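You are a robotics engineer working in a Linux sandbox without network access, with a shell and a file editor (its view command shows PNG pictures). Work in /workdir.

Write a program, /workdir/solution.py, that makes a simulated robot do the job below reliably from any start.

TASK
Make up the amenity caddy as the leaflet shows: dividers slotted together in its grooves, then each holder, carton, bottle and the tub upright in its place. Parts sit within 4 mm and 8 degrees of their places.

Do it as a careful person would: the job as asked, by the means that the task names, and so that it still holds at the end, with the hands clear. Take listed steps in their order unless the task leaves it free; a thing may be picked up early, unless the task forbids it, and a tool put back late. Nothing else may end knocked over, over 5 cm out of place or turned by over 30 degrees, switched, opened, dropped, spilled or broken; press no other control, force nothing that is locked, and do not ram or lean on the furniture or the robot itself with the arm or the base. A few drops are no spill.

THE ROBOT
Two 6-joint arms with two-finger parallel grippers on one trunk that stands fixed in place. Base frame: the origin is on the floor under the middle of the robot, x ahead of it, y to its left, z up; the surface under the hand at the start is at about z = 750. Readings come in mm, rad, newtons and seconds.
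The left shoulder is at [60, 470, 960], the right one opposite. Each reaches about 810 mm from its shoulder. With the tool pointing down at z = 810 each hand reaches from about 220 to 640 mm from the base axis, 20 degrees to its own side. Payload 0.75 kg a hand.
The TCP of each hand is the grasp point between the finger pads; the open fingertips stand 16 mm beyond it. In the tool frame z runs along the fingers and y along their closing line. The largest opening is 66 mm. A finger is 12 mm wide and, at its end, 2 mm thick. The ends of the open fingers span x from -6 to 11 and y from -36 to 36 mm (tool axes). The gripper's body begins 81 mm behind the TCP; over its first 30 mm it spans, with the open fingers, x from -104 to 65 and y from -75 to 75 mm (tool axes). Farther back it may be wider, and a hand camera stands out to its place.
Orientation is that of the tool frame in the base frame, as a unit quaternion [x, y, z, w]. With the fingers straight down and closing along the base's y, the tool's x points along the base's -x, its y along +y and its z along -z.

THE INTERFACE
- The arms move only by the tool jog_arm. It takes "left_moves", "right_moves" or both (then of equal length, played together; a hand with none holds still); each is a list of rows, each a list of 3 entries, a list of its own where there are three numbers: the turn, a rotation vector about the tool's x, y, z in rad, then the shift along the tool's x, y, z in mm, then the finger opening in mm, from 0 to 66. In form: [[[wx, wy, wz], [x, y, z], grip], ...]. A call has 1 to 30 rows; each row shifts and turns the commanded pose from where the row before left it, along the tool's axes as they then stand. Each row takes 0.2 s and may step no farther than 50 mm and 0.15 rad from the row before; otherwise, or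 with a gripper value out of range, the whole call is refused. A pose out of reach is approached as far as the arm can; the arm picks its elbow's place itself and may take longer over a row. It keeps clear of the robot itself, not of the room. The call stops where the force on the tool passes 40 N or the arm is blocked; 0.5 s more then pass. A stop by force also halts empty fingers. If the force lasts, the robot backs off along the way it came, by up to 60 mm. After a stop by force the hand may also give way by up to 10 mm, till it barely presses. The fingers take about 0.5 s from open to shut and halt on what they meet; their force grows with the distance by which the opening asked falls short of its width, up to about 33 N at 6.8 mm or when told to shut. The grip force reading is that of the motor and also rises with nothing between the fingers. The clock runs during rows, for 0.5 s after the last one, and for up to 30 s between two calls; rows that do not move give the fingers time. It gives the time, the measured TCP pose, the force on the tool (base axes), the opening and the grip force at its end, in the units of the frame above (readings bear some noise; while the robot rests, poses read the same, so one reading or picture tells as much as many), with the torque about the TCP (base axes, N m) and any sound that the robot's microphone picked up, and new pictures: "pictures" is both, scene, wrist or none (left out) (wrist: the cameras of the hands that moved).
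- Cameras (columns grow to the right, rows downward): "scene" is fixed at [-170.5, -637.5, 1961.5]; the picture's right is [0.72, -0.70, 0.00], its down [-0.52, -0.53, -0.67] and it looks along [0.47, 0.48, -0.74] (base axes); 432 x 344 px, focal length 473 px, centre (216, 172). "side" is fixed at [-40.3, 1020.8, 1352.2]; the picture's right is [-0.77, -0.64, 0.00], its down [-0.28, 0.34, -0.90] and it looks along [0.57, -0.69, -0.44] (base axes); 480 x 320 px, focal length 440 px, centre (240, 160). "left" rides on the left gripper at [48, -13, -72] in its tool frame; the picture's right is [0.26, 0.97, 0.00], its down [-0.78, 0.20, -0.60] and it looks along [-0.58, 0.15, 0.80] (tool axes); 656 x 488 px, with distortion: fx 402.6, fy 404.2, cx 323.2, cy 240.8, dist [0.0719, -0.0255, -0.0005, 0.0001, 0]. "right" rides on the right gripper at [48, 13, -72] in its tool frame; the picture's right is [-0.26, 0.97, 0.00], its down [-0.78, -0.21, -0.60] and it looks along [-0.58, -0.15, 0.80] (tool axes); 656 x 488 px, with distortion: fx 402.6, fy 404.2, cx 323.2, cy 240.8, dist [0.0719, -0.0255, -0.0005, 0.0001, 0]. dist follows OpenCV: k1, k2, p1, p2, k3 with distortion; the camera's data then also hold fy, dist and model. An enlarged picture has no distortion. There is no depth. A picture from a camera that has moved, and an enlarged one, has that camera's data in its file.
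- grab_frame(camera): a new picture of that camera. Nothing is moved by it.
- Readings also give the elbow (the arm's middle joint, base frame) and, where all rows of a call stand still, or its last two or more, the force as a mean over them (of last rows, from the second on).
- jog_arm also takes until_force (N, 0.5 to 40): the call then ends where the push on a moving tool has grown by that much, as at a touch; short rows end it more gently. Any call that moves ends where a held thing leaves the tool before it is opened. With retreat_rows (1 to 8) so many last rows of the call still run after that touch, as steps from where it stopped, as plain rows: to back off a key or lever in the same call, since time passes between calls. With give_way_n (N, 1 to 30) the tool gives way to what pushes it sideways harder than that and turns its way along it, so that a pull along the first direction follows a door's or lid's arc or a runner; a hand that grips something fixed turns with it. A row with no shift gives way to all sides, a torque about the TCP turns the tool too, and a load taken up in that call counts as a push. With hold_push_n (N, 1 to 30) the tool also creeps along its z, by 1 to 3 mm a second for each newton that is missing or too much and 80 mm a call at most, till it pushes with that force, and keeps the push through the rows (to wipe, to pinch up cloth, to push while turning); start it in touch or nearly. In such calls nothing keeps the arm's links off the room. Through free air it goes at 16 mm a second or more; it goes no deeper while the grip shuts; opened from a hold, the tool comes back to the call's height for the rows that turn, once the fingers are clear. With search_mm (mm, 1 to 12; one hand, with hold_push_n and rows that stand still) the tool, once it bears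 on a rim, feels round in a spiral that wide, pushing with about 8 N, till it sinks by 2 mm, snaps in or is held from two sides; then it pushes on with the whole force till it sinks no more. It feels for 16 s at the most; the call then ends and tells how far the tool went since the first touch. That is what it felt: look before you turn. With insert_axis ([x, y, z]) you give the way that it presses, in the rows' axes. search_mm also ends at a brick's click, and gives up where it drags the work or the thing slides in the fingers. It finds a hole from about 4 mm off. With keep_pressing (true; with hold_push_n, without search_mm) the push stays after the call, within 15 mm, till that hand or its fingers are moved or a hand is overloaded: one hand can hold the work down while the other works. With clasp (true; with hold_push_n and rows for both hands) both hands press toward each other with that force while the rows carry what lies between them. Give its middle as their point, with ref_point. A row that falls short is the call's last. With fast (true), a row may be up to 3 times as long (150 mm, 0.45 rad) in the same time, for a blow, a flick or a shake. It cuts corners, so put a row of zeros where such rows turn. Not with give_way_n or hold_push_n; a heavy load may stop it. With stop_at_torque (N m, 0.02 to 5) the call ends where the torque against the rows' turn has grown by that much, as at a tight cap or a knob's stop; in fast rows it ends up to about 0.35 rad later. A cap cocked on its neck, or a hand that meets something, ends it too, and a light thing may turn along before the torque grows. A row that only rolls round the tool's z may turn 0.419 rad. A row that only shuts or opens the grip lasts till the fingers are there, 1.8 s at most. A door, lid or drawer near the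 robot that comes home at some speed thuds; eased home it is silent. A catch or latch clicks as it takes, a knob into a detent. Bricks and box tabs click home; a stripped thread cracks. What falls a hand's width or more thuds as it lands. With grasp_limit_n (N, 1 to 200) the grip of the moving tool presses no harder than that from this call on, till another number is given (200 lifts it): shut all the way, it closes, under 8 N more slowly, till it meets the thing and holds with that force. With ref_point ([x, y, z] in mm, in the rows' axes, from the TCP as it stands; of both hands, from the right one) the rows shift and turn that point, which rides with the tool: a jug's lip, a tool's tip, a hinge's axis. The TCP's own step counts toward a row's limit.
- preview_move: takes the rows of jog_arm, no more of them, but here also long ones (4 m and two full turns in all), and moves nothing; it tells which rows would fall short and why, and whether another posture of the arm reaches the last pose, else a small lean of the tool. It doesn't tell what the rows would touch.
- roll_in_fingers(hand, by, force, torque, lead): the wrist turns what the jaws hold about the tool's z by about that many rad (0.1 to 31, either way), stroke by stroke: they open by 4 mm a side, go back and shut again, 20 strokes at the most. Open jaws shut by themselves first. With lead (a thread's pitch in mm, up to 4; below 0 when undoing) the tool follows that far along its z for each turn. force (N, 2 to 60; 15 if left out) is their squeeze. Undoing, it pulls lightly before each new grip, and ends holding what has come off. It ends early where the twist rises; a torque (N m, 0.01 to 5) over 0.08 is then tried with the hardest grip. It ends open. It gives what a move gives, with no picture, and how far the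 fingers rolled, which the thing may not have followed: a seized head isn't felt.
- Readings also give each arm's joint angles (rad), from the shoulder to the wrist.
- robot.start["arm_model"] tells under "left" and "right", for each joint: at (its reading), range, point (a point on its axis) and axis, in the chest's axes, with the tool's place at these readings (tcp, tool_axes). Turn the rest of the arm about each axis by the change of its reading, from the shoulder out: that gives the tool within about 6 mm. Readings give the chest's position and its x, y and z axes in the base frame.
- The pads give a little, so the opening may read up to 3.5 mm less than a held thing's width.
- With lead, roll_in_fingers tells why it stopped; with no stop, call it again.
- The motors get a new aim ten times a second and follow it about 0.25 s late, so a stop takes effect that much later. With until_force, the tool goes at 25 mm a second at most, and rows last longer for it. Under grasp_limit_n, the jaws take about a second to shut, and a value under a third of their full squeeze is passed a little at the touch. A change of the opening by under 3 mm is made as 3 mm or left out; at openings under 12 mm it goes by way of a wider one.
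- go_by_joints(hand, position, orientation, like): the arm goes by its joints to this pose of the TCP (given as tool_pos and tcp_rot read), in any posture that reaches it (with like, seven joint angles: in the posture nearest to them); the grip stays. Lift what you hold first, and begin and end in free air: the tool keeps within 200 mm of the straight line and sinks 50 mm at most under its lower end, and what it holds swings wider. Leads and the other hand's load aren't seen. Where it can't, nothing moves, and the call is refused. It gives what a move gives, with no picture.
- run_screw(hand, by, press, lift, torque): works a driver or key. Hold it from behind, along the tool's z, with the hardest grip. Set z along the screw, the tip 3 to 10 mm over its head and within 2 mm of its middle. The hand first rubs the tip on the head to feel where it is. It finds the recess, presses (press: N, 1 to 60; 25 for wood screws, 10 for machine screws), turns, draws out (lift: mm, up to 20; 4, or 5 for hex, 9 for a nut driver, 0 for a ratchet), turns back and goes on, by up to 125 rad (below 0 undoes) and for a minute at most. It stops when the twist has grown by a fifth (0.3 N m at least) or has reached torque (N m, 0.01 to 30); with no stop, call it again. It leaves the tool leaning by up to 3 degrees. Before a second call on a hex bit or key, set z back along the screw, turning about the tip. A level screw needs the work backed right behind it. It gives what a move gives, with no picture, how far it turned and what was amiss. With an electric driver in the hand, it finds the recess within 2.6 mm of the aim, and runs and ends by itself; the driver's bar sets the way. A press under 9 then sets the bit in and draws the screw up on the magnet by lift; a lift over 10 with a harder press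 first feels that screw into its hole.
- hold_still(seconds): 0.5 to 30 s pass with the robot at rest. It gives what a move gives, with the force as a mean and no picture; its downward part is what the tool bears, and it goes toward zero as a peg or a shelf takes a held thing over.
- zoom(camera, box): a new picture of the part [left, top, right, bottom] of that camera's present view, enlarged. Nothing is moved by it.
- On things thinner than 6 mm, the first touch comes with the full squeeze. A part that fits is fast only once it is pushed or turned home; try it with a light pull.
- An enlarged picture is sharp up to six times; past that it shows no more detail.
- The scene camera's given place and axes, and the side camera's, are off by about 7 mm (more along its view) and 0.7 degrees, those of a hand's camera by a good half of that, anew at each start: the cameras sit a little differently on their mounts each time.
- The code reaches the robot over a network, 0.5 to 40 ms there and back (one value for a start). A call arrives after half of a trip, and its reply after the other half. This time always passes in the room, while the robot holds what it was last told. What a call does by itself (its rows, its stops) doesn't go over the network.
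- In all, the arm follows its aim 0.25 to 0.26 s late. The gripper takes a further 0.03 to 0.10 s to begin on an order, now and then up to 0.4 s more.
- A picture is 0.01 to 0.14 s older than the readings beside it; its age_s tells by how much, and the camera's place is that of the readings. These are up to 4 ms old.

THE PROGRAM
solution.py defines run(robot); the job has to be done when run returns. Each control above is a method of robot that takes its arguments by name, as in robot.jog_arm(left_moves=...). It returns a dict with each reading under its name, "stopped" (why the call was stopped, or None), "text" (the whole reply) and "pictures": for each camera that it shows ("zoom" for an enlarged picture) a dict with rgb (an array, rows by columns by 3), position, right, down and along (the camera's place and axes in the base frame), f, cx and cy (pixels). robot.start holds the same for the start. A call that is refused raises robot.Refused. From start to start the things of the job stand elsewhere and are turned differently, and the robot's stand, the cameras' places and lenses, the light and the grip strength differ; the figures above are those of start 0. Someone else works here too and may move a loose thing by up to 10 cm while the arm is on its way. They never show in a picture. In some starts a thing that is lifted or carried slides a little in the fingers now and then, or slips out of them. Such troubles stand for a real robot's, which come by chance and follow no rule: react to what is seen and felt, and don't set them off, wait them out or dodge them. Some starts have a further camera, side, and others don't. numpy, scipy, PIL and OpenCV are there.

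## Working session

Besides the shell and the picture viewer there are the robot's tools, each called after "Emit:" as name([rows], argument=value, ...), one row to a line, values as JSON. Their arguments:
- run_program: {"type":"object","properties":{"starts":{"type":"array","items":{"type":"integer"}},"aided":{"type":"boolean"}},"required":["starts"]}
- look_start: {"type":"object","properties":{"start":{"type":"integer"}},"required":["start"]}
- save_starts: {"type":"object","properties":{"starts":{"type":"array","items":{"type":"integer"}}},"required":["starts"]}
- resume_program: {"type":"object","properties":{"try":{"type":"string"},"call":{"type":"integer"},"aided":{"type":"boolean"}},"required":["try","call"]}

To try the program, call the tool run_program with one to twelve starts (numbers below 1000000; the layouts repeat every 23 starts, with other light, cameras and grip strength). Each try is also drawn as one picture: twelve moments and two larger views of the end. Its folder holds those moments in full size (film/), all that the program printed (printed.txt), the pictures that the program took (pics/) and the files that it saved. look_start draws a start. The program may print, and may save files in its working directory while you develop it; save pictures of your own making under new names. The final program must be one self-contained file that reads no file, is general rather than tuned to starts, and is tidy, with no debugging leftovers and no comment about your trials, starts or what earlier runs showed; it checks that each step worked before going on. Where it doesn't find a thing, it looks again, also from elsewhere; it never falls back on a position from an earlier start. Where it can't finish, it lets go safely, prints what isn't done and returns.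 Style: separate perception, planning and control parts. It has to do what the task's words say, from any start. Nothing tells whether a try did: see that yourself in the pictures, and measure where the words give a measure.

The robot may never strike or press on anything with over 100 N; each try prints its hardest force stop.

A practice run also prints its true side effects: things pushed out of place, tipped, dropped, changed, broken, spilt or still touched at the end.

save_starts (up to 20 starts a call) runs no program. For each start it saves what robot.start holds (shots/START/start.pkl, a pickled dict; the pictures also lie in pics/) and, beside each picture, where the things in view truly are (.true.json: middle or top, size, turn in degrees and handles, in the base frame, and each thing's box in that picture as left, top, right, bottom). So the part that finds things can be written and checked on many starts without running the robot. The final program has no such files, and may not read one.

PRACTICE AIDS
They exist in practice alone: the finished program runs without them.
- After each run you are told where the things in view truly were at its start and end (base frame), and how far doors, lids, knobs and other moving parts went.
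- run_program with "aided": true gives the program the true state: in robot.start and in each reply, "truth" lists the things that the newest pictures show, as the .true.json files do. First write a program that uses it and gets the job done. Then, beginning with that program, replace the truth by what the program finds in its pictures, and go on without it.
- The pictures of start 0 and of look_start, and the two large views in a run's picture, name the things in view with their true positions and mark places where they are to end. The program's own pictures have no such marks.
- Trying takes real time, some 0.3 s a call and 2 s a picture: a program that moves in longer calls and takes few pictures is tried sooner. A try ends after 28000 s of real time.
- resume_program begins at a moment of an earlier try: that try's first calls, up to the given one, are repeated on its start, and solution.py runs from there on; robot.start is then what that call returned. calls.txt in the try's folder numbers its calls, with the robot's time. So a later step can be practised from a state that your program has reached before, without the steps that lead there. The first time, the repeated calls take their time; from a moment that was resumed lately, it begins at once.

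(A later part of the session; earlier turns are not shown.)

```bash
cd /workdir && cat src/e_planning.py src/f_control.py
```

```text
# ======================================================================================
# Planning: where parts belong, how to hold them, where to look from and which way to go
# ======================================================================================

BACK_ROW, FRONT_ROW, COLUMNS = 20.25, -29.75, (-73.75, 14.5, 88.25)


def in_caddy(x, y, yaw=0.0):
    return 'caddy', upright((x, y, CADDY_FLOOR), yaw)


def in_holder(name, bore):
    return name, upright((BORES[bore], 0, BORE_FLOOR))


# The leaflet's steps. Each names its parts, what they sit in and their poses there.
LEAFLET = [
    {'long divider': in_caddy(0, LONG_GROOVE)},
    {'first short divider': in_caddy(SHORT_GROOVES[0], 0, 90 * DEG),
     'second short divider': in_caddy(SHORT_GROOVES[1], 0, 90 * DEG)},
    {'first holder': in_caddy(COLUMNS[0], BACK_ROW), 'second holder': in_caddy(COLUMNS[1], BACK_ROW)},
    {'tub': in_caddy(COLUMNS[2], BACK_ROW)},
    {'soap': in_caddy(COLUMNS[2], FRONT_ROW), 'shower cap': in_caddy(COLUMNS[1], FRONT_ROW),
     'dental kit': in_caddy(COLUMNS[0], FRONT_ROW)},
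    {'shampoo': in_holder('first holder', 0), 'conditioner': in_holder('first holder', 1),
     'shower gel': in_holder('second holder', 0), 'lotion': in_holder('second holder', 1)},
]
PLACES = {name: place for step in LEAFLET for name, place in step.items()}

# shape: the fingertips' depths below its top and their offsets along it, the best first
PINCHES = {
    LONG_DIVIDER: ((16,), (0, 14, -14, 30, -50)),
    SHORT_DIVIDER: ((16, 12), (12, 18, 25, 32, -30, -37)),
    HOLDER: ((11.5,), (0, -10, 10)),
    TUB: ((24, 18, 12), (0,)),
    LARGE_CARTON: ((20, 15, 11), (0, -12, 12)),
    SMALL_CARTON: ((20, 15, 11), (0, -7, 7)),
    BOTTLE: ((32, 26), (0,)),
}
SQUEEZES = {LARGE_CARTON: 12, SMALL_CARTON: 12, TUB: 16, BOTTLE: 22}
RESTS = {hand: frame(tool_rotation(-20 * DEG * side), (330, 330 * side, 980)) for hand, side in SIDES.items()}
LEANS = np.array([0, 10, -10, 20, -20, 30, -30, 40, -40]) * DEG
GRIPPER_BALLS = np.array([(0, 0, -8, 40), (0, -40, -58, 34), (0, 40, -58, 34), (0, -48, -95, 38), (0, 48, -95, 38),
                          (48, 0, -88, 34), (-70, 0, -116, 50), (0, 0, -150, 50), (0, 0, -200, 50)], float)

STAND_OFF = 7.0

Grasp = namedtuple('Grasp', 'hand hold width depth opening')
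Setting = namedtuple('Setting', 'seat short opening')


def platform_gap(tool):
    """How far a gripper is from the robot's own platform."""
    gripper = gripper_shape(round(WIDEST))
    edge = np.array([PLATFORM_EDGE, tool[1, 3], PLATFORM_TOP]) + np.outer(np.linspace(-150, 150, 31), Y)
    return min(PLATFORM.shape.distance(carry(inverse(PLATFORM.pose) @ tool, gripper.corners)).min(),
               gripper.distance(carry(inverse(tool), edge)).min())


def strain(hand, reading):
    """How awkward a pose is for an arm: 0 where it is easy, inf where the arm can't take it."""
    span, joints = np.linalg.norm(stretch(hand, reading)), joints_for(hand, reading)
    forearm, wrist, roll = np.abs(joints[3:])
    if not 240 < span < 590 or joints[1] > 1.14 or forearm > 1.7 or not 0.3 < wrist < 2.05 or roll > 2.7:
        return np.inf
    gap = platform_gap(reading) if reading[0, 3] < 400 else np.inf
    if gap < 10:
        return np.inf
    return ((max(span - 520, 0) / 35) ** 2 + (max(32 - gap, 0) / 7) ** 2 + 2 * max(0.6 - wrist, 0)
            + max(roll - 1.8, 0) * (1 + 8 * max(wrist - 1.5, 0)))


def arm_balls(hand, tool):
    """Balls (x, y, z, radius) that cover an arm from its elbow on."""
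    elbow, wrist, _ = arm_links(hand, joints_for(hand, tool))
    return np.r_[np.c_[carry(tool, GRIPPER_BALLS[:, :3]), GRIPPER_BALLS[:, 3]],
                 np.c_[np.linspace(elbow, wrist, 6), np.full(6, 45)]]


def gap_between(balls, others):
    return (np.linalg.norm(balls[:, None, :3] - others[:, :3], axis=2) - balls[:, 3:] - others[:, 3]).min()


@functools.lru_cache(None)
def outline(shape):
    return np.r_[edge_points(shape, 1000 * Z, 2.5)[0], shape.corners]


class Room:
    """The table and the bodies that a gripper has to keep clear of."""

    FAR = 30.0

    def __init__(self, bodies):
        self.bodies = bodies + [PLATFORM]
        self.points = np.concatenate([carry(body.pose, outline(body.shape)) for body in self.bodies])

    def clearance(self, tool, opening):
        gripper = gripper_shape(round(opening))
        local, corners = carry(inverse(tool), self.points), carry(tool, gripper.corners)
        local = local[(np.abs(local - gripper.centre) < gripper.extent + self.FAR).all(1)]
        gaps = [gripper.distance(local).min(initial=self.FAR), corners[:, 2].min() - TABLE]
        for body in self.bodies:
            local = carry(inverse(body.pose), corners)
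            if (np.abs(local - body.shape.centre) < body.shape.extent + self.FAR).all(1).any():
                gaps.append(body.shape.distance(local).min())
        return min(gaps)

    def height_along(self, start, end, width):
        """How high things stand within that width of a way."""
        way, points = (end - start)[:2], self.points[:, :2] - start[:2]
        share = np.clip(points @ way / (way @ way + 1e-6), 0, 1)
        near = np.linalg.norm(points - np.outer(share, way), axis=1) < width
        return self.points[near & (self.points[:, 0] > PLATFORM_EDGE + 1), 2].max(initial=TABLE + 45)


def turns_of(shape):
    """The turns about its own upright axis that leave a thing as it was."""
    return [upright((0, 0, 0), yaw) for yaw in np.arange(0, 2 * np.pi - 0.01, shape.period or 15 * DEG)]


def pinch(tips, heading, lean):
    """The tool's pose with the middle of its fingertips at this point."""
    rotation = tool_rotation(heading, lean)
    return frame(rotation, tips - rotation @ FINGERTIP)


def holds_of(shape):
    """Ways to hold a thing from above: the tool's pose in its frame, the width, the depth and how poor a way it is."""
    depths, offsets = PINCHES[shape]
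    length, width, height = shape.size
    sides = [(0.0, width)] + [(np.pi, width)] * (shape.period > np.pi)
    sides += [(np.pi / 2, length)] if width < length < WIDEST - 10 else []
    for (heading, across), depth, offset, lean in itertools.product(sides, depths, offsets, LEANS):
        tips = spin(Z * heading)[:, 0] * offset if across == length else X * offset
        poor = (lean / 0.45) ** 2 + 0.1 * (depths[0] - depth) + 0.04 * (abs(offset) - abs(offsets[0]))
        yield pinch(tips + Z * (height - depth), heading, lean), across, depth, poor


def best_turn(belief, hand, room, poses, hold, width, rise, needed, wanted):
    """Of a thing's equal poses the one that suits a hold best: its cost, its index and the fingers' clearance."""
    tools = [pose @ hold for pose in poses]
    strains = [max(strain(hand, belief.as_read(hand, shifted(tool, Z * z))) for z in (0, rise)) for tool in tools]
    strains = [value + 0.05 * abs(joints_for(hand, tool)[5]) for value, tool in zip(strains, tools)]
    best = np.inf, 0, 0
    for index in np.argsort(strains):
        if strains[index] >= best[0]:
            break
        clearance = room.clearance(tools[index], width)
        if clearance >= needed:
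            best = min(best, (strains[index] + 6 * (max(wanted - clearance, 0) / wanted) ** 2, index, clearance))
    return best


def plan_setting(belief, hand, name, hold, width, room, needed):
    """How to set a part into its place with this hold, and the cost of it.

    Where the fingers have no room to follow it all the way down, they let it slide the last bit.
    """
    parent, seat = PLACES[name]
    seats = [seat @ turn for turn in turns_of(THINGS[name][0])]
    for short in (0,) if name in DIVIDERS else (0, 8, 16):
        poses = [shifted(belief.pose(parent) @ seat, Z * (short + 3)) for seat in seats]
        cost, index, clearance = best_turn(belief, hand, room, poses, hold, width, 80 - short, needed, 9)
        if np.isfinite(cost):
            break
    return cost + short / 2, Setting(seats[index], short, min(width + np.clip(clearance, 6, 12), WIDEST))


def plan_grasp(belief, name, needed):
    """The hand and the hold that serve best both to pick a part up, with the clearance needed, and to set it in."""
    shape, pose = THINGS[name][0], belief.pose(name)
    room, turns = Room(belief.bodies(but=[name])), turns_of(shape)
    best, best_cost = None, np.inf
    for hold, width, depth, poor in sorted(holds_of(shape), key=lambda way: way[3]):
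        for hand in HANDS:
            if poor >= best_cost:
                return best
            cost, index, clearance = best_turn(belief, hand, room, [pose @ t for t in turns], hold, width, 110, needed, 14)
            if poor + cost < best_cost:
                cost += plan_setting(belief, hand, name, hold, width, room, 2.5)[0]
            if poor + cost < best_cost:
                opening = min(width + np.clip(clearance, 10, 24), WIDEST)
                best, best_cost = Grasp(hand, turns[index] @ hold, width, depth, opening), poor + cost
    return best


def fits_in(belief, hand, tool, opening, name, needed):
    """Whether an arm can take a pose at a thing, with the clearance needed from all the others."""
    return (np.isfinite(strain(hand, belief.as_read(hand, tool)))
            and Room(belief.bodies(but=[name])).clearance(tool, opening) >= needed)


def plan_haul(belief, goal):
    """A grasp on the wall that leads when the empty caddy is dragged to a goal. None if there is none."""
    pose, room = belief.pose('caddy'), Room(belief.bodies(but=['caddy']))
    way = (goal[:3, 3] - pose[:3, 3]) @ pose[:3, :3]
    axis, depth = np.abs(way[:2]).argmax(), 22
    tips = np.eye(3)[axis] * np.sign(way[axis]) * (CADDY_SIZE[axis] - CADDY_WALL) / 2 + Z * (CADDY_SIZE[2] - depth)
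    best, best_cost = None, np.inf
    for hand, turn, lean in itertools.product(HANDS, (0, np.pi), LEANS):
        hold = pinch(tips, turn + np.pi / 2 * (axis == 0), lean)
        tools = [shifted(place @ hold, Z * z) for place in (pose, goal) for z in (0, 70)]
        cost = (lean / 0.45) ** 2 + max(strain(hand, belief.as_read(hand, tool)) for tool in tools)
        if cost < best_cost and min(room.clearance(tool, 36) for tool in tools) > 5:
            best, best_cost = Grasp(hand, hold, CADDY_WALL, depth, 34.0), cost
    return best


def plan_shove(belief, goal):
    """A hand, and its tool's pose in the caddy's frame with the open fingertips just short of the trailing wall."""
    pose, room = belief.pose('caddy'), Room(belief.bodies(but=['caddy']))
    way = (goal[:3, 3] - pose[:3, 3]) @ pose[:3, :3]
    axis = np.abs(way[:2]).argmax()
    ahead = np.eye(3)[axis] * np.sign(way[axis])
    best, best_cost = None, np.inf
    for hand, lean in itertools.product(HANDS, np.array([8, 12, 16, 20, 30, 40]) * DEG):
        reach, depth = 5 + 14 * np.tan(max(21 * DEG - lean, 0)), 14
        tips = Z * (CADDY_SIZE[2] - depth) - ahead * (CADDY_SIZE[axis] / 2 + reach)
        hold = pinch(tips, np.arctan2(ahead[1], ahead[0]), lean)
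        tools = [shifted(pose @ hold, pose[:3, :3] @ ahead * -STAND_OFF), goal @ hold]
        clearance = room.clearance(tools[0], WIDEST)
        cost = ((lean - 20 * DEG) / 0.3) ** 2 + max(12 - clearance, 0) + max(
            strain(hand, belief.as_read(hand, shifted(tool, Z * z))) for tool in tools for z in (0, 50))
        if cost < best_cost and clearance > 0:
            best, best_cost = (hand, hold), cost
    return best


def route(belief, hand, goal):
    """Tool poses that lead straight up, across above everything and straight down to a goal."""
    start, load = belief.pose(hand), belief.load(hand)
    corners = gripper_shape(round(WIDEST)).corners
    width = 70.0
    if load:
        held = carry(belief.poses[load], THINGS[load][0].corners)
        corners, width = np.r_[corners, held], max(width, np.linalg.norm(held[:, :2], axis=1).max() + 25)
    level = Room(belief.bodies(but=[load])).height_along(start[:3, 3], goal[:3, 3], width) + 25
    return [shifted(tool, Z * max(level - carry(tool, corners)[:, 2].min(), 0)) for tool in (start, goal)] + [goal]


def passage(hand, start, goal, pace):
    """Joint angles, row by row, for a straight way that begins and ends gently; pace is in mm a row."""
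    first, last = joints_for(hand, start), joints_for(hand, goal)
    length = max(np.linalg.norm(goal[:3, 3] - start[:3, 3]), 180 * np.abs(last - first)[3:].max())
    count = int(1.5 * length / pace) + 1
    path = []
    for share in (1 - np.cos(np.arange(1, count + 1) * np.pi / count)) / 2:
        rotation = tool_at(hand, first + share * (last - first))[:3, :3]
        path.append(joints_for(hand, frame(rotation, start[:3, 3] + share * (goal[:3, 3] - start[:3, 3]))))
    return path


def swept_balls(hand, tools):
    """Balls that cover an arm on its way through these tool poses."""
    ways = [joints for start, goal in zip(tools, tools[1:]) for joints in passage(hand, start, goal, 90)]
    return np.concatenate([arm_balls(hand, tool) for tool in [tools[0]] + [tool_at(hand, j) for j in ways]])


def viewpoints(belief, hand, target, distances, headings, leans, through):
    """Reachable tool poses, with their strain, whose camera sees the target past this point of the tool."""
    ray = unit(through - CAMERA_PLACES[hand])
    for distance, heading, lean in itertools.product(distances, headings, leans):
        rotation = tool_rotation(heading, lean)
        tool = frame(rotation, target - rotation @ (CAMERA_PLACES[hand] + distance * ray))
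        cost = strain(hand, belief.as_read(hand, tool))
        if np.isfinite(cost):
            yield tool, cost


def passes_other_arm(belief, hand, goal):
    other = arm_balls(other_hand(hand), belief.pose(other_hand(hand)))
    return gap_between(swept_balls(hand, [belief.pose(hand)] + route(belief, hand, goal)), other) > 5


def clear_way(belief, hand, tool, room, busy):
    """Whether a hand can go to this pose without coming near the things or the balls of the other arm."""
    return (gap_between(arm_balls(hand, tool), busy) > 20 and room.clearance(tool, WIDEST) >= Room.FAR
            and passes_other_arm(belief, hand, tool))


def plan_overview(belief, hand, target, distance, heading):
    """A pose from which the camera has a spot just beyond its fingertips, about from that side. None if there is none."""
    room, busy = Room(belief.bodies()), arm_balls(other_hand(hand), belief.pose(other_hand(hand)))
    options = [(cost + np.linalg.norm(turn_of(tool[:3, :3] @ tool_rotation(heading, 10 * DEG).T)) * 4, tool)
               for tool, cost in viewpoints(belief, hand, target, [distance], heading + np.arange(-6, 7) * 15 * DEG,
                                            LEANS[:7], np.array([8.0, 0, 16]))]
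    options.sort(key=lambda option: option[0])
    return next((tool for _, tool in options if clear_way(belief, hand, tool, room, busy)), None)


def relative_doubt(view, bodies, veils, pivot):
    """The covariance that one picture leaves between the first two bodies."""
    doubt = np.zeros((6, 6))
    for index in (0, 1):
        edges = trace(view, bodies[index], bodies[:index] + bodies[index + 1:] + veils, pivot)
        information = (edges.slopes.T * edges.weights) @ edges.slopes * edge_weight(edges) / 4
        doubt += np.linalg.inv(information + np.linalg.inv(spread(5 * DEG, 10)))
    return doubt


def plan_watch(belief, views, hand, name, entering):
    """Where the other hand's camera adds most to this hand's own while its load, at that pose, goes in."""
    watcher, parent, (shape, paint) = other_hand(hand), PLACES[name][0], THINGS[name]
    tool, foot = entering @ inverse(belief.poses[name]), entering[:3, 3]
    bodies = [Body(shape, paint, entering, 0), belief.body(parent)] + belief.bodies(but=[name, parent] + TRAYS)

    def knowledge(who, pose):
        views[who].pose = pose @ belief.poses[who, 'camera']
        return np.linalg.inv(relative_doubt(views[who], bodies, [belief.veil(hand, tool), belief.veil(who, pose), PLATFORM], foot))

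    room, own = Room(belief.bodies(but=[name])), knowledge(hand, tool)
    busy = swept_balls(hand, [belief.pose(hand)] + route(belief, hand, tool) + [shifted(tool, -40 * Z)])
    busy = np.r_[busy, np.c_[carry(entering, shape.corners[::3]), np.full(len(shape.corners[::3]), 10)]]
    weights = np.array([20, 20, shape.size[0] / 2 * (shape.period > 0), 1, 1, 0.5]) ** 2
    options = [(cost + 4 * np.sqrt(weights @ np.diag(np.linalg.inv(own + knowledge(watcher, pose)))) ** 0.5 * 10, pose)
               for pose, cost in viewpoints(belief, watcher, foot, (210, 260, 320), np.arange(-9, 10) * 20 * DEG,
                                            np.array([10, 30]) * DEG, np.array([6.0, 0, 16]))
               if cost < 3 and gap_between(arm_balls(watcher, pose), busy) > 20]
    options.sort(key=lambda option: option[0])
    return next((pose for _, pose in options if clear_way(belief, watcher, pose, room, busy)), None)


# ======================================================================================
# Control: moving soft arms to exact poses
# ======================================================================================

JOINT_PLAY, TREMOR = np.array([3.0, 18.0, 8.0, 3.0, 5.0, 3.0]) / 1000, 0.002
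ROW_LIMIT, LONGEST_SHIFT, LONGEST_TURN = 30, 48.0, 0.145
BRISK, GENTLE = 40.0, 10.0


class Slipped(Exception):
    """A held part has left the fingers."""


class Arm:
    """One arm as the motors see it.

    Friction holds each joint until its aim is some way ahead. The middle and the half width
    of that dead band are learnt from every free move, and aims are set ahead accordingly.
    """

    def __init__(self, hand, reply):
        self.hand = hand
        self.read(reply)
        self.aim, self.grip, self.holding = self.pose, WIDEST, 0.0
        self.band = np.c_[np.zeros(6), JOINT_PLAY]
        self.doubt = np.array([np.diag([play, 0.3 * play]) ** 2 for play in JOINT_PLAY])
        self.way = np.zeros(6)

    def read(self, reply):
        rotation = Rotation.from_quat(reply[self.hand + '_tcp_rot']).as_matrix()
        self.pose = frame(rotation, reply[self.hand + '_tool_pos'])
        self.joints = joints_for(self.hand, self.pose)
        self.opening = float(reply[self.hand + '_opening'])

    def rows_along(self, path):
        """Rows that lead the joints along a path of joint angles, one row or more for each."""
        rows, before = [], self.joints
        for joints in path:
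            step, before = joints - before, joints
            self.way = np.where(np.abs(step) > 1e-4, np.sign(step), 0)
            rows += self.rows_to(tool_at(self.hand, joints + self.band[:, 0] + self.way * self.band[:, 1]))
        return rows

    def rows_to(self, aim):
        turn, shift = turn_of(self.aim[:3, :3].T @ aim[:3, :3]), aim[:3, 3] - self.aim[:3, 3]
        count = int(max(np.linalg.norm(turn) / LONGEST_TURN, np.linalg.norm(shift) / LONGEST_SHIFT)) + 1
        rows = [[(turn / count).tolist(), (shift @ self.aim[:3, :3] @ spin(turn * index / count) / count).tolist(),
                 self.grip] for index in range(count)]
        self.aim = aim
        return rows

    def still_rows(self, count):
        return [[[0.0] * 3, [0.0] * 3, self.grip]] * count

    def learn(self, travel):
        """After a free move of so many rad, the joints that moved rest at one end of their dead bands."""
        lag = joints_for(self.hand, self.aim) - self.joints
        for joint in np.flatnonzero(self.way):
            drift = JOINT_PLAY[joint] * min(travel + 0.03, 0.6)
            doubt = self.doubt[joint] + np.diag([drift, 0.3 * drift]) ** 2
            end = np.array([1.0, self.way[joint]])
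            gain = doubt @ end / (end @ doubt @ end + TREMOR ** 2)
            self.band[joint] += gain * (lag[joint] - end @ self.band[joint])
            self.doubt[joint] = doubt - np.outer(gain, end @ doubt)
        self.band[:, 1] = np.clip(self.band[:, 1], 0.3 * JOINT_PLAY, 2.5 * JOINT_PLAY)

    def lose_aim(self):
        """A call that was cut short leaves the aim about where the tool is."""
        self.aim, self.way = self.pose, np.zeros(6)
        self.doubt[:, 0, 0] += JOINT_PLAY ** 2


class Rig:
    """The robot as the job uses it: moves to true poses, grips, and looks that keep the belief up to date."""

    def __init__(self, robot):
        self.robot, pictures = robot, robot.start['pictures']
        self.arms = {hand: Arm(hand, robot.start) for hand in HANDS}
        self.gains = {hand: white_balance(pictures[hand]['rgb']) for hand in HANDS}
        self.views = {hand: View(pictures[hand], self.gains[hand]) for hand in HANDS}
        self.belief = Belief({hand: self.arms[hand].pose for hand in HANDS},
                             {hand: self.views[hand].pose for hand in HANDS})
        self.calibrations = dict.fromkeys(HANDS, 0)

    def note(self, reply):
        for hand, arm in self.arms.items():
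            arm.read(reply)
            self.belief.readings[hand], self.belief.openings[hand] = arm.pose, round(2 * arm.opening) / 2

    def send(self, rows, **options):
        """Play each hand's rows. False if the robot stopped them."""
        count = max(map(len, rows.values())) + 1
        rows = {hand: moves + self.arms[hand].still_rows(count - len(moves)) for hand, moves in rows.items()}
        for first in range(0, count, ROW_LIMIT):
            moves = {hand + '_moves': moves[first:first + ROW_LIMIT] for hand, moves in rows.items()}
            reply = self.robot.jog_arm(**moves, **options)
            self.note(reply)
            for hand in rows:
                if reply['stopped'] or hand + ' hand out of reach' in reply['text']:
                    self.arms[hand].lose_aim()
            if reply['stopped']:
                self.note(self.robot.hold_still(seconds=1))
            self.check_loads()
            if reply['stopped']:
                return False
        return True

    def check_loads(self):
        for hand, arm in self.arms.items():
            if self.belief.load(hand) and arm.opening < 0.5 * arm.holding:
                raise Slipped(hand)

    def follow(self, paths, free):
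        """Lead each hand's joints along a path. free tells that nothing should be in touch at the end."""
        before = {hand: self.arms[hand].joints for hand in paths}
        done = self.send({hand: self.arms[hand].rows_along(path) for hand, path in paths.items()})
        for hand in paths if done and free else ():
            self.arms[hand].learn(np.abs(self.arms[hand].joints - before[hand]).max())
        return done

    def move(self, routes, pace=BRISK, free=True):
        """Lead each hand through its tool poses."""
        paths = {}
        for hand, tools in routes.items():
            poses = [self.arms[hand].pose] + [self.belief.as_read(hand, tool) for tool in tools]
            paths[hand] = [joints for start, goal in zip(poses, poses[1:]) for joints in passage(hand, start, goal, pace)]
        return self.follow(paths, free)

    def stir(self, hand, tool, radius):
        """Sink to a pose and circle there, so that an edge that bears on a rim slides off it."""
        start, goal = self.arms[hand].pose, self.belief.as_read(hand, tool)
        sinking = [nudged(start, twist_between(start, goal) * share) for share in (0.3, 0.6, 0.85, 1)]
        angles = np.arange(1, 17) * np.pi / 4
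        circling = [shifted(goal, radius * min(0.4 + angle / 12, 1) * spin(Z * angle)[:, 0]) for angle in angles]
        return self.follow({hand: [joints_for(hand, pose) for pose in sinking + circling + [goal]]}, free=False)

    def travel(self, hand, goal, steps=3):
        """Take a hand over the top of everything to a goal, or with 2 steps to a place above it."""
        if not passes_other_arm(self.belief, hand, goal):
            self.rest(other_hand(hand))
        return any(self.move({hand: route(self.belief, hand, goal)[:steps]}) for _ in range(2))

    def rest(self, *hands):
        """Take hands out of the way."""
        away = [hand for hand in hands if np.linalg.norm(self.miss(hand, RESTS[hand])) > 40]
        if away:
            self.move({hand: route(self.belief, hand, RESTS[hand]) for hand in away})

    def rise(self, hand, height, pace=2 * GENTLE):
        self.move({hand: [shifted(self.belief.pose(hand), Z * height)]}, pace)

    def miss(self, hand, tool):
        return self.belief.pose(hand)[:3, 3] - tool[:3, 3]

    def settle(self, hand, tool, tolerance, tries=3):
        """Go to a pose nearby and correct until the tool rests within the tolerance of it."""
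        for _ in range(tries):
            if np.linalg.norm(self.miss(hand, tool) * (1, 1, 0.5)) > tolerance:
                self.move({hand: [tool]}, GENTLE)

    def drag(self, hand, tool):
        """Move something heavy along the table, making up for how far the soft arm lags."""
        self.move({hand: [tool]}, 1.5 * GENTLE, free=False)
        lag = self.miss(hand, tool) * (1, 1, 0)
        self.move({hand: [shifted(tool, -unit(lag) * min(np.linalg.norm(lag), 15))]}, GENTLE, free=False)
        self.relax(hand)

    def relax(self, hand):
        """Stop pushing on whatever the hand touches."""
        self.follow({hand: [self.arms[hand].joints]}, free=False)

    def grip(self, hand, opening, squeeze=200):
        """Open or shut the fingers, with at most that force; gives the opening that they come to."""
        arm = self.arms[hand]
        arm.grip = float(opening)
        self.send({hand: arm.still_rows(1)}, grasp_limit_n=squeeze)
        arm.holding = arm.opening
        return arm.opening

    def look(self, hand, wanted=()):
        """Take a picture and check the things in it. Gives for each whether it is where it was thought to be."""
        belief = self.belief
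        view = self.views[hand] = View(self.robot.grab_frame(camera=hand)['pictures'][hand], self.gains[hand])
        belief.sway(hand)
        if self.calibrations[hand] < 4 and belief.openings[hand] > WIDEST - 3:
            self.calibrations[hand] += bool(belief.observe(view, hand, hand, SURE_FIT))
        return belief.review(view, hand, wanted)
```

```bash
cd /workdir && cat src/d_belief.py
```

```text
# ======================================================================================
# Perception, part 2: what all pictures tell together
# ======================================================================================

ARM_BIAS, ARM_SWAY, CAMERA_MOUNT = spread(2.5 * DEG, 6), spread(0.7 * DEG, 2.5), spread(0.35 * DEG, 4)
SWAY_LENGTH = 300.0
STANDING = spread(np.array([0.2, 0.2, 4]) * DEG, (7, 7, 0.3))
NUDGED = spread(np.array([0.3, 0.3, 1.5]) * DEG, (2, 2, 0.5))
SLID, SWIVEL = spread(0.8 * DEG, (1.5, 0.3, 1.5)), 3.5 * DEG
END_FOR_END = upright((0, 0, 0), np.pi)
SURE_FIT, GOOD_FIT, POOR_FIT, ENOUGH_EDGES = 0.78, 0.55, 0.4, 14


class Belief:
    """A Kalman filter over the things' poses, the cameras' mounts and the errors of the arms' readings.

    Each pose is kept in the frame of its parent: the base (None), a hand or another thing. An
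    arm's error is a fixed bias plus a sway that changes as the arm moves.
    """

    def __init__(self, readings, cameras):
        keys = [(hand, kind) for hand in HANDS for kind in ('bias', 'sway', 'camera')] + list(THINGS)
        self.slots = {key: slice(6 * index, 6 * index + 6) for index, key in enumerate(keys)}
        self.covariance = np.zeros((6 * len(keys), 6 * len(keys)))
        self.poses, self.parents, self.errors, self.facing = {}, {}, {}, {}
        self.readings, self.swayed_at = dict(readings), dict(readings)
        self.openings = dict.fromkeys(HANDS, WIDEST)
        for hand in HANDS:
            self.put((hand, 'camera'), inverse(readings[hand]) @ cameras[hand], CAMERA_MOUNT, hand)
            for kind, doubt in (('bias', ARM_BIAS), ('sway', ARM_SWAY)):
                self.errors[hand, kind] = np.zeros(6)
                self.loosen((hand, kind), doubt)

    def put(self, key, pose, doubt, parent=None):
        self.poses[key], self.parents[key] = pose, parent
        self.covariance[self.slots[key]] = self.covariance[:, self.slots[key]] = 0
        self.loosen(key, doubt)

    def forget(self, name):
        self.poses.pop(name, None)
        self.facing.pop(name, None)

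    def loosen(self, key, doubt):
        self.covariance[self.slots[key], self.slots[key]] += doubt

    def sway(self, hand):
        """Let an arm's error change by as much as the way since its last picture allows."""
        moved = twist_between(self.swayed_at[hand], self.readings[hand])
        kept = np.exp(-(moved[3:] @ moved[3:] + 400 ** 2 * moved[:3] @ moved[:3]) / SWAY_LENGTH ** 2)
        slot = self.slots[hand, 'sway']
        self.errors[hand, 'sway'] *= kept
        self.covariance[slot] *= kept
        self.covariance[:, slot] *= kept
        self.loosen((hand, 'sway'), ARM_SWAY * (1 - kept ** 2) + spread(0.05 * DEG, 0.15))
        self.swayed_at[hand] = self.readings[hand]

    def error(self, hand):
        return self.errors[hand, 'bias'] + self.errors[hand, 'sway']

    def as_read(self, hand, tool):
        """The reading at which the tool truly has this pose."""
        return nudged(tool, -self.error(hand))

    def pose(self, key):
        """Where a hand's tool, a camera or a thing is in the base frame."""
        if key in HANDS:
            return nudged(self.readings[key], self.error(key))
        return self.poses[key] if self.parents[key] is None else self.pose(self.parents[key]) @ self.poses[key]

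    def slopes(self, key):
        """How that pose's twist follows from the filter's state."""
        slopes = np.zeros((6, len(self.covariance)))
        if key in HANDS:
            slopes[:, self.slots[key, 'bias']] = slopes[:, self.slots[key, 'sway']] = np.eye(6)
        elif self.parents[key] is None:
            slopes[:, self.slots[key]] = np.eye(6)
        else:
            parent = self.pose(self.parents[key])
            slopes = lever(self.pose(key)[:3, 3] - parent[:3, 3]) @ self.slopes(self.parents[key])
            slopes[:, self.slots[key]] = np.kron(np.eye(2), parent[:3, :3])
        return slopes

    def slopes_from(self, key, observer):
        return self.slopes(key) - lever(self.pose(key)[:3, 3] - self.pose(observer)[:3, 3]) @ self.slopes(observer)

    def doubt_from(self, key, observer):
        slopes = self.slopes_from(key, observer)
        return slopes @ self.covariance @ slopes.T

    def knows(self, key):
        return key is None or key in HANDS or key in self.poses and self.knows(self.parents[key])

    def known(self):
        return [name for name in THINGS if self.knows(name)]

    def load(self, hand):
        return next((name for name in self.known() if self.parents[name] == hand), None)

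    def play(self, name):
        """How a thing may move when it is touched, in its parent's axes. A held one swivels between the pads."""
        if self.parents[name] not in HANDS:
            return NUDGED
        swivel = SWIVEL * np.r_[Y, np.cross(Y, self.poses[name][:3, 3] - PAD)]
        return SLID + np.outer(swivel, swivel)

    def body(self, key):
        if key in HANDS:
            return Body(fingertips_shape(self.openings[key]), 'black', self.pose(key), 0)
        return Body(*THINGS[key], self.pose(key), 0)

    def bodies(self, but=()):
        return [self.body(name) for name in self.known() if name not in but]

    def veil(self, hand, tool=None):
        """A gripper as something that hides things."""
        pose = self.pose(hand) if tool is None else tool
        return Body(gripper_shape(round(self.openings[hand])), 'black', pose, 2)

    def surroundings(self, name):
        """What may hide a thing or lie behind it. Until the trays are found, a part is taken to stand on one."""
        if name in HANDS:
            return []
        bodies = self.bodies(but=[name]) + [self.veil(hand) for hand in HANDS] + [PLATFORM]
        if name in PARTS and not self.knows(TRAY_OF[name]):
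            bodies.append(Body(TRAY_GROUND, 'brown', upright((*self.pose(name)[:2, 3], TABLE)), 0))
        return bodies

    def shown(self, view, name):
        """Whether a thing's middle lies well inside a picture and near enough to be measured."""
        middle = carry(self.pose(name), THINGS[name][0].centre)
        return view.shows(view.project(middle), 25) and 0 < (middle - view.eye) @ view.pose[:3, 2] < 600

    def sight(self, view, hand, key, slack, turned=False):
        """Fit a thing to a picture, allowing it that slack (in its parent's axes) beyond the filter's doubt."""
        view.pose, body = self.pose((hand, 'camera')), self.body(key)
        body = body._replace(pose=body.pose @ END_FOR_END) if turned else body
        axes = np.kron(np.eye(2), self.pose(self.parents[key])[:3, :3]) if self.parents.get(key) else np.eye(6)
        return locate(view, [body], self.surroundings(key), self.doubt_from(key, (hand, 'camera')) + axes @ slack @ axes.T)

    def absorb(self, hand, key, sighting, slack):
        """Correct everything by a sighting. One that the filter can't explain means that the thing has moved."""
        information, slopes = sighting.information, self.slopes_from(key, (hand, 'camera'))
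        for moved in (False, True):
            weight = np.linalg.solve(np.eye(6) + information @ slopes @ self.covariance @ slopes.T, information)
            if moved or key in HANDS or sighting.twist @ weight @ sighting.twist < 30:
                break
            self.loosen(key, 2 * slack)
        gain = self.covariance @ slopes.T @ weight
        change = gain @ sighting.twist
        self.covariance -= gain @ slopes @ self.covariance
        self.covariance = (self.covariance + self.covariance.T) / 2
        for other, slot in self.slots.items():
            if other in self.errors:
                self.errors[other] += change[slot]
            elif other in self.poses:
                self.poses[other] = nudged(self.poses[other], change[slot])

    def observe(self, view, hand, key, least=GOOD_FIT, widening=1):
        """Look for a known thing near its place: True if it is there, False if not, None if the view can't tell."""
        slack = np.zeros((6, 6)) if key in HANDS else self.play(key) * widening ** 2
        sighting = self.sight(view, hand, key, slack)
        if sighting is None or sighting.count < ENOUGH_EDGES * (1 + (widening > 1)):
            return None
        if sighting.quality < least:
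            return False if sighting.quality < POOR_FIT else None
        if key not in HANDS:
            self.loosen(key, self.play(key) / 400)
        self.absorb(hand, key, sighting, slack)
        return True

    def review(self, view, hand, wanted):
        """Observe all that a picture shows. Sure fits go first, so that a doubtful one can't mislead the rest."""
        view.pose = self.pose((hand, 'camera'))
        names = [name for name in dict.fromkeys([*wanted, *THINGS])
                 if self.knows(name) and (name in wanted or self.shown(view, name))]
        seen = {name: self.observe(view, hand, name, SURE_FIT) for name in names}
        seen = {name: seen[name] or self.observe(view, hand, name) for name in names}
        return {name: seen[name] or name in wanted and self.observe(view, hand, name, 0.7, 4) or seen[name]
                for name in names}

    def reconsider(self, view, hand, name):
        """A divider or the caddy fits nearly as well slid along itself or turned end for end: try those poses too."""
        along = np.r_[0, 0, 0, self.poses[name][:3, 0]] * THINGS[name][0].size[0] / 10
        slack = np.outer(along, along) + spread(0.2 * DEG, 0.3)
        for turned in (False, True) if name in DIVIDERS else ():
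            fit, body = self.sight(view, hand, name, slack, turned), self.body(name)
            if fit and fit.quality > GOOD_FIT and np.linalg.norm(fit.twist[3:]) > 6:
                slid = body._replace(pose=nudged(body.pose @ (END_FOR_END if turned else np.eye(4)), fit.twist))
                if preference(view, slid, body, self.surroundings(name)) > 20:
                    self.loosen(name, slack)
                    self.absorb(hand, name, fit, slack)
                    self.facing[name] = 0
        view.pose, body = self.pose((hand, 'camera')), self.body(name)
        turned = body._replace(pose=body.pose @ END_FOR_END)
        evidence = self.facing.get(name, 0) + preference(view, body, turned, self.surroundings(name))
        self.facing[name] = abs(evidence)
        if evidence < 0:
            self.poses[name] = self.poses[name] @ END_FOR_END

    def floor_at(self, place):
        """The height of what a thing at this place stands on."""
        for name in TRAYS:
            if name in self.poses and (np.abs(carry(inverse(self.pose(name)), place))[:2] < THINGS[name][0].extent[:2]).all():
                return TABLE + TRAY_FLOOR
        return TABLE

    def candidates(self, view, name):
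        """Poses at which a picture's colours suggest that a thing may stand."""
        shape, paint = THINGS[name]
        veils = [self.veil(hand) for hand in HANDS] + [PLATFORM] + (self.bodies(but=TRAYS) if name in TRAYS else [])
        others = self.bodies(but=TRAYS if name in PARTS else PARTS)
        stock = [self.pose(part)[:3, 3] for part in self.known() if TRAY_OF.get(part) == name]
        yaws = (0, np.pi / 2) if name in TRAYS else (0, np.pi) if shape.period > np.pi else (0,)
        for place in likely_places(view, shape, paint, TABLE + TRAY_FLOOR * (name in PARTS), veils):
            if overlaps(shape, place, others) or stock and np.linalg.norm(np.mean(stock, axis=0) - place[:3, 3]) > 110:
                continue
            if name in PARTS and all(map(self.knows, TRAYS)):
                place[2, 3] = self.floor_at(place[:3, 3])
            yield from (place @ upright((0, 0, 0), yaw) for yaw in yaws)

    def search(self, view, hand, name):
        """Look for a thing all over a picture. True if it is found."""
        view.pose, shape = self.pose((hand, 'camera')), THINGS[name][0]
        best, best_pose = None, None
        for pose in list(self.candidates(view, name)):
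            self.put(name, pose, STANDING * (1 if name in PARTS else 4))
            sighting = self.sight(view, hand, name, NUDGED) if self.shown(view, name) else None
            if sighting and sighting.count >= 2 * ENOUGH_EDGES and (not best or sighting.quality > best.quality):
                best, best_pose = sighting, pose
            if best and best.quality > 0.93:
                break
        self.forget(name)
        if not best or best.quality < (0.62 if name in PARTS else 0.75):
            return False
        self.put(name, best_pose, STANDING + spread((0, 0, 30 * DEG * (shape.period > 0)), (200, 200, 0)))
        self.absorb(hand, name, best, NUDGED)
        if shape.period > np.pi:
            self.reconsider(view, hand, name)
        return True


def overlaps(shape, pose, bodies):
    """Whether a thing at this pose would share its room with one of the bodies."""
    probes = carry(pose, shape.centre + np.outer([-0.3, 0, 0.3], X * shape.size[0]))
    return any(body.shape.distance(carry(inverse(body.pose), probes)).min() < 4 for body in bodies)
```

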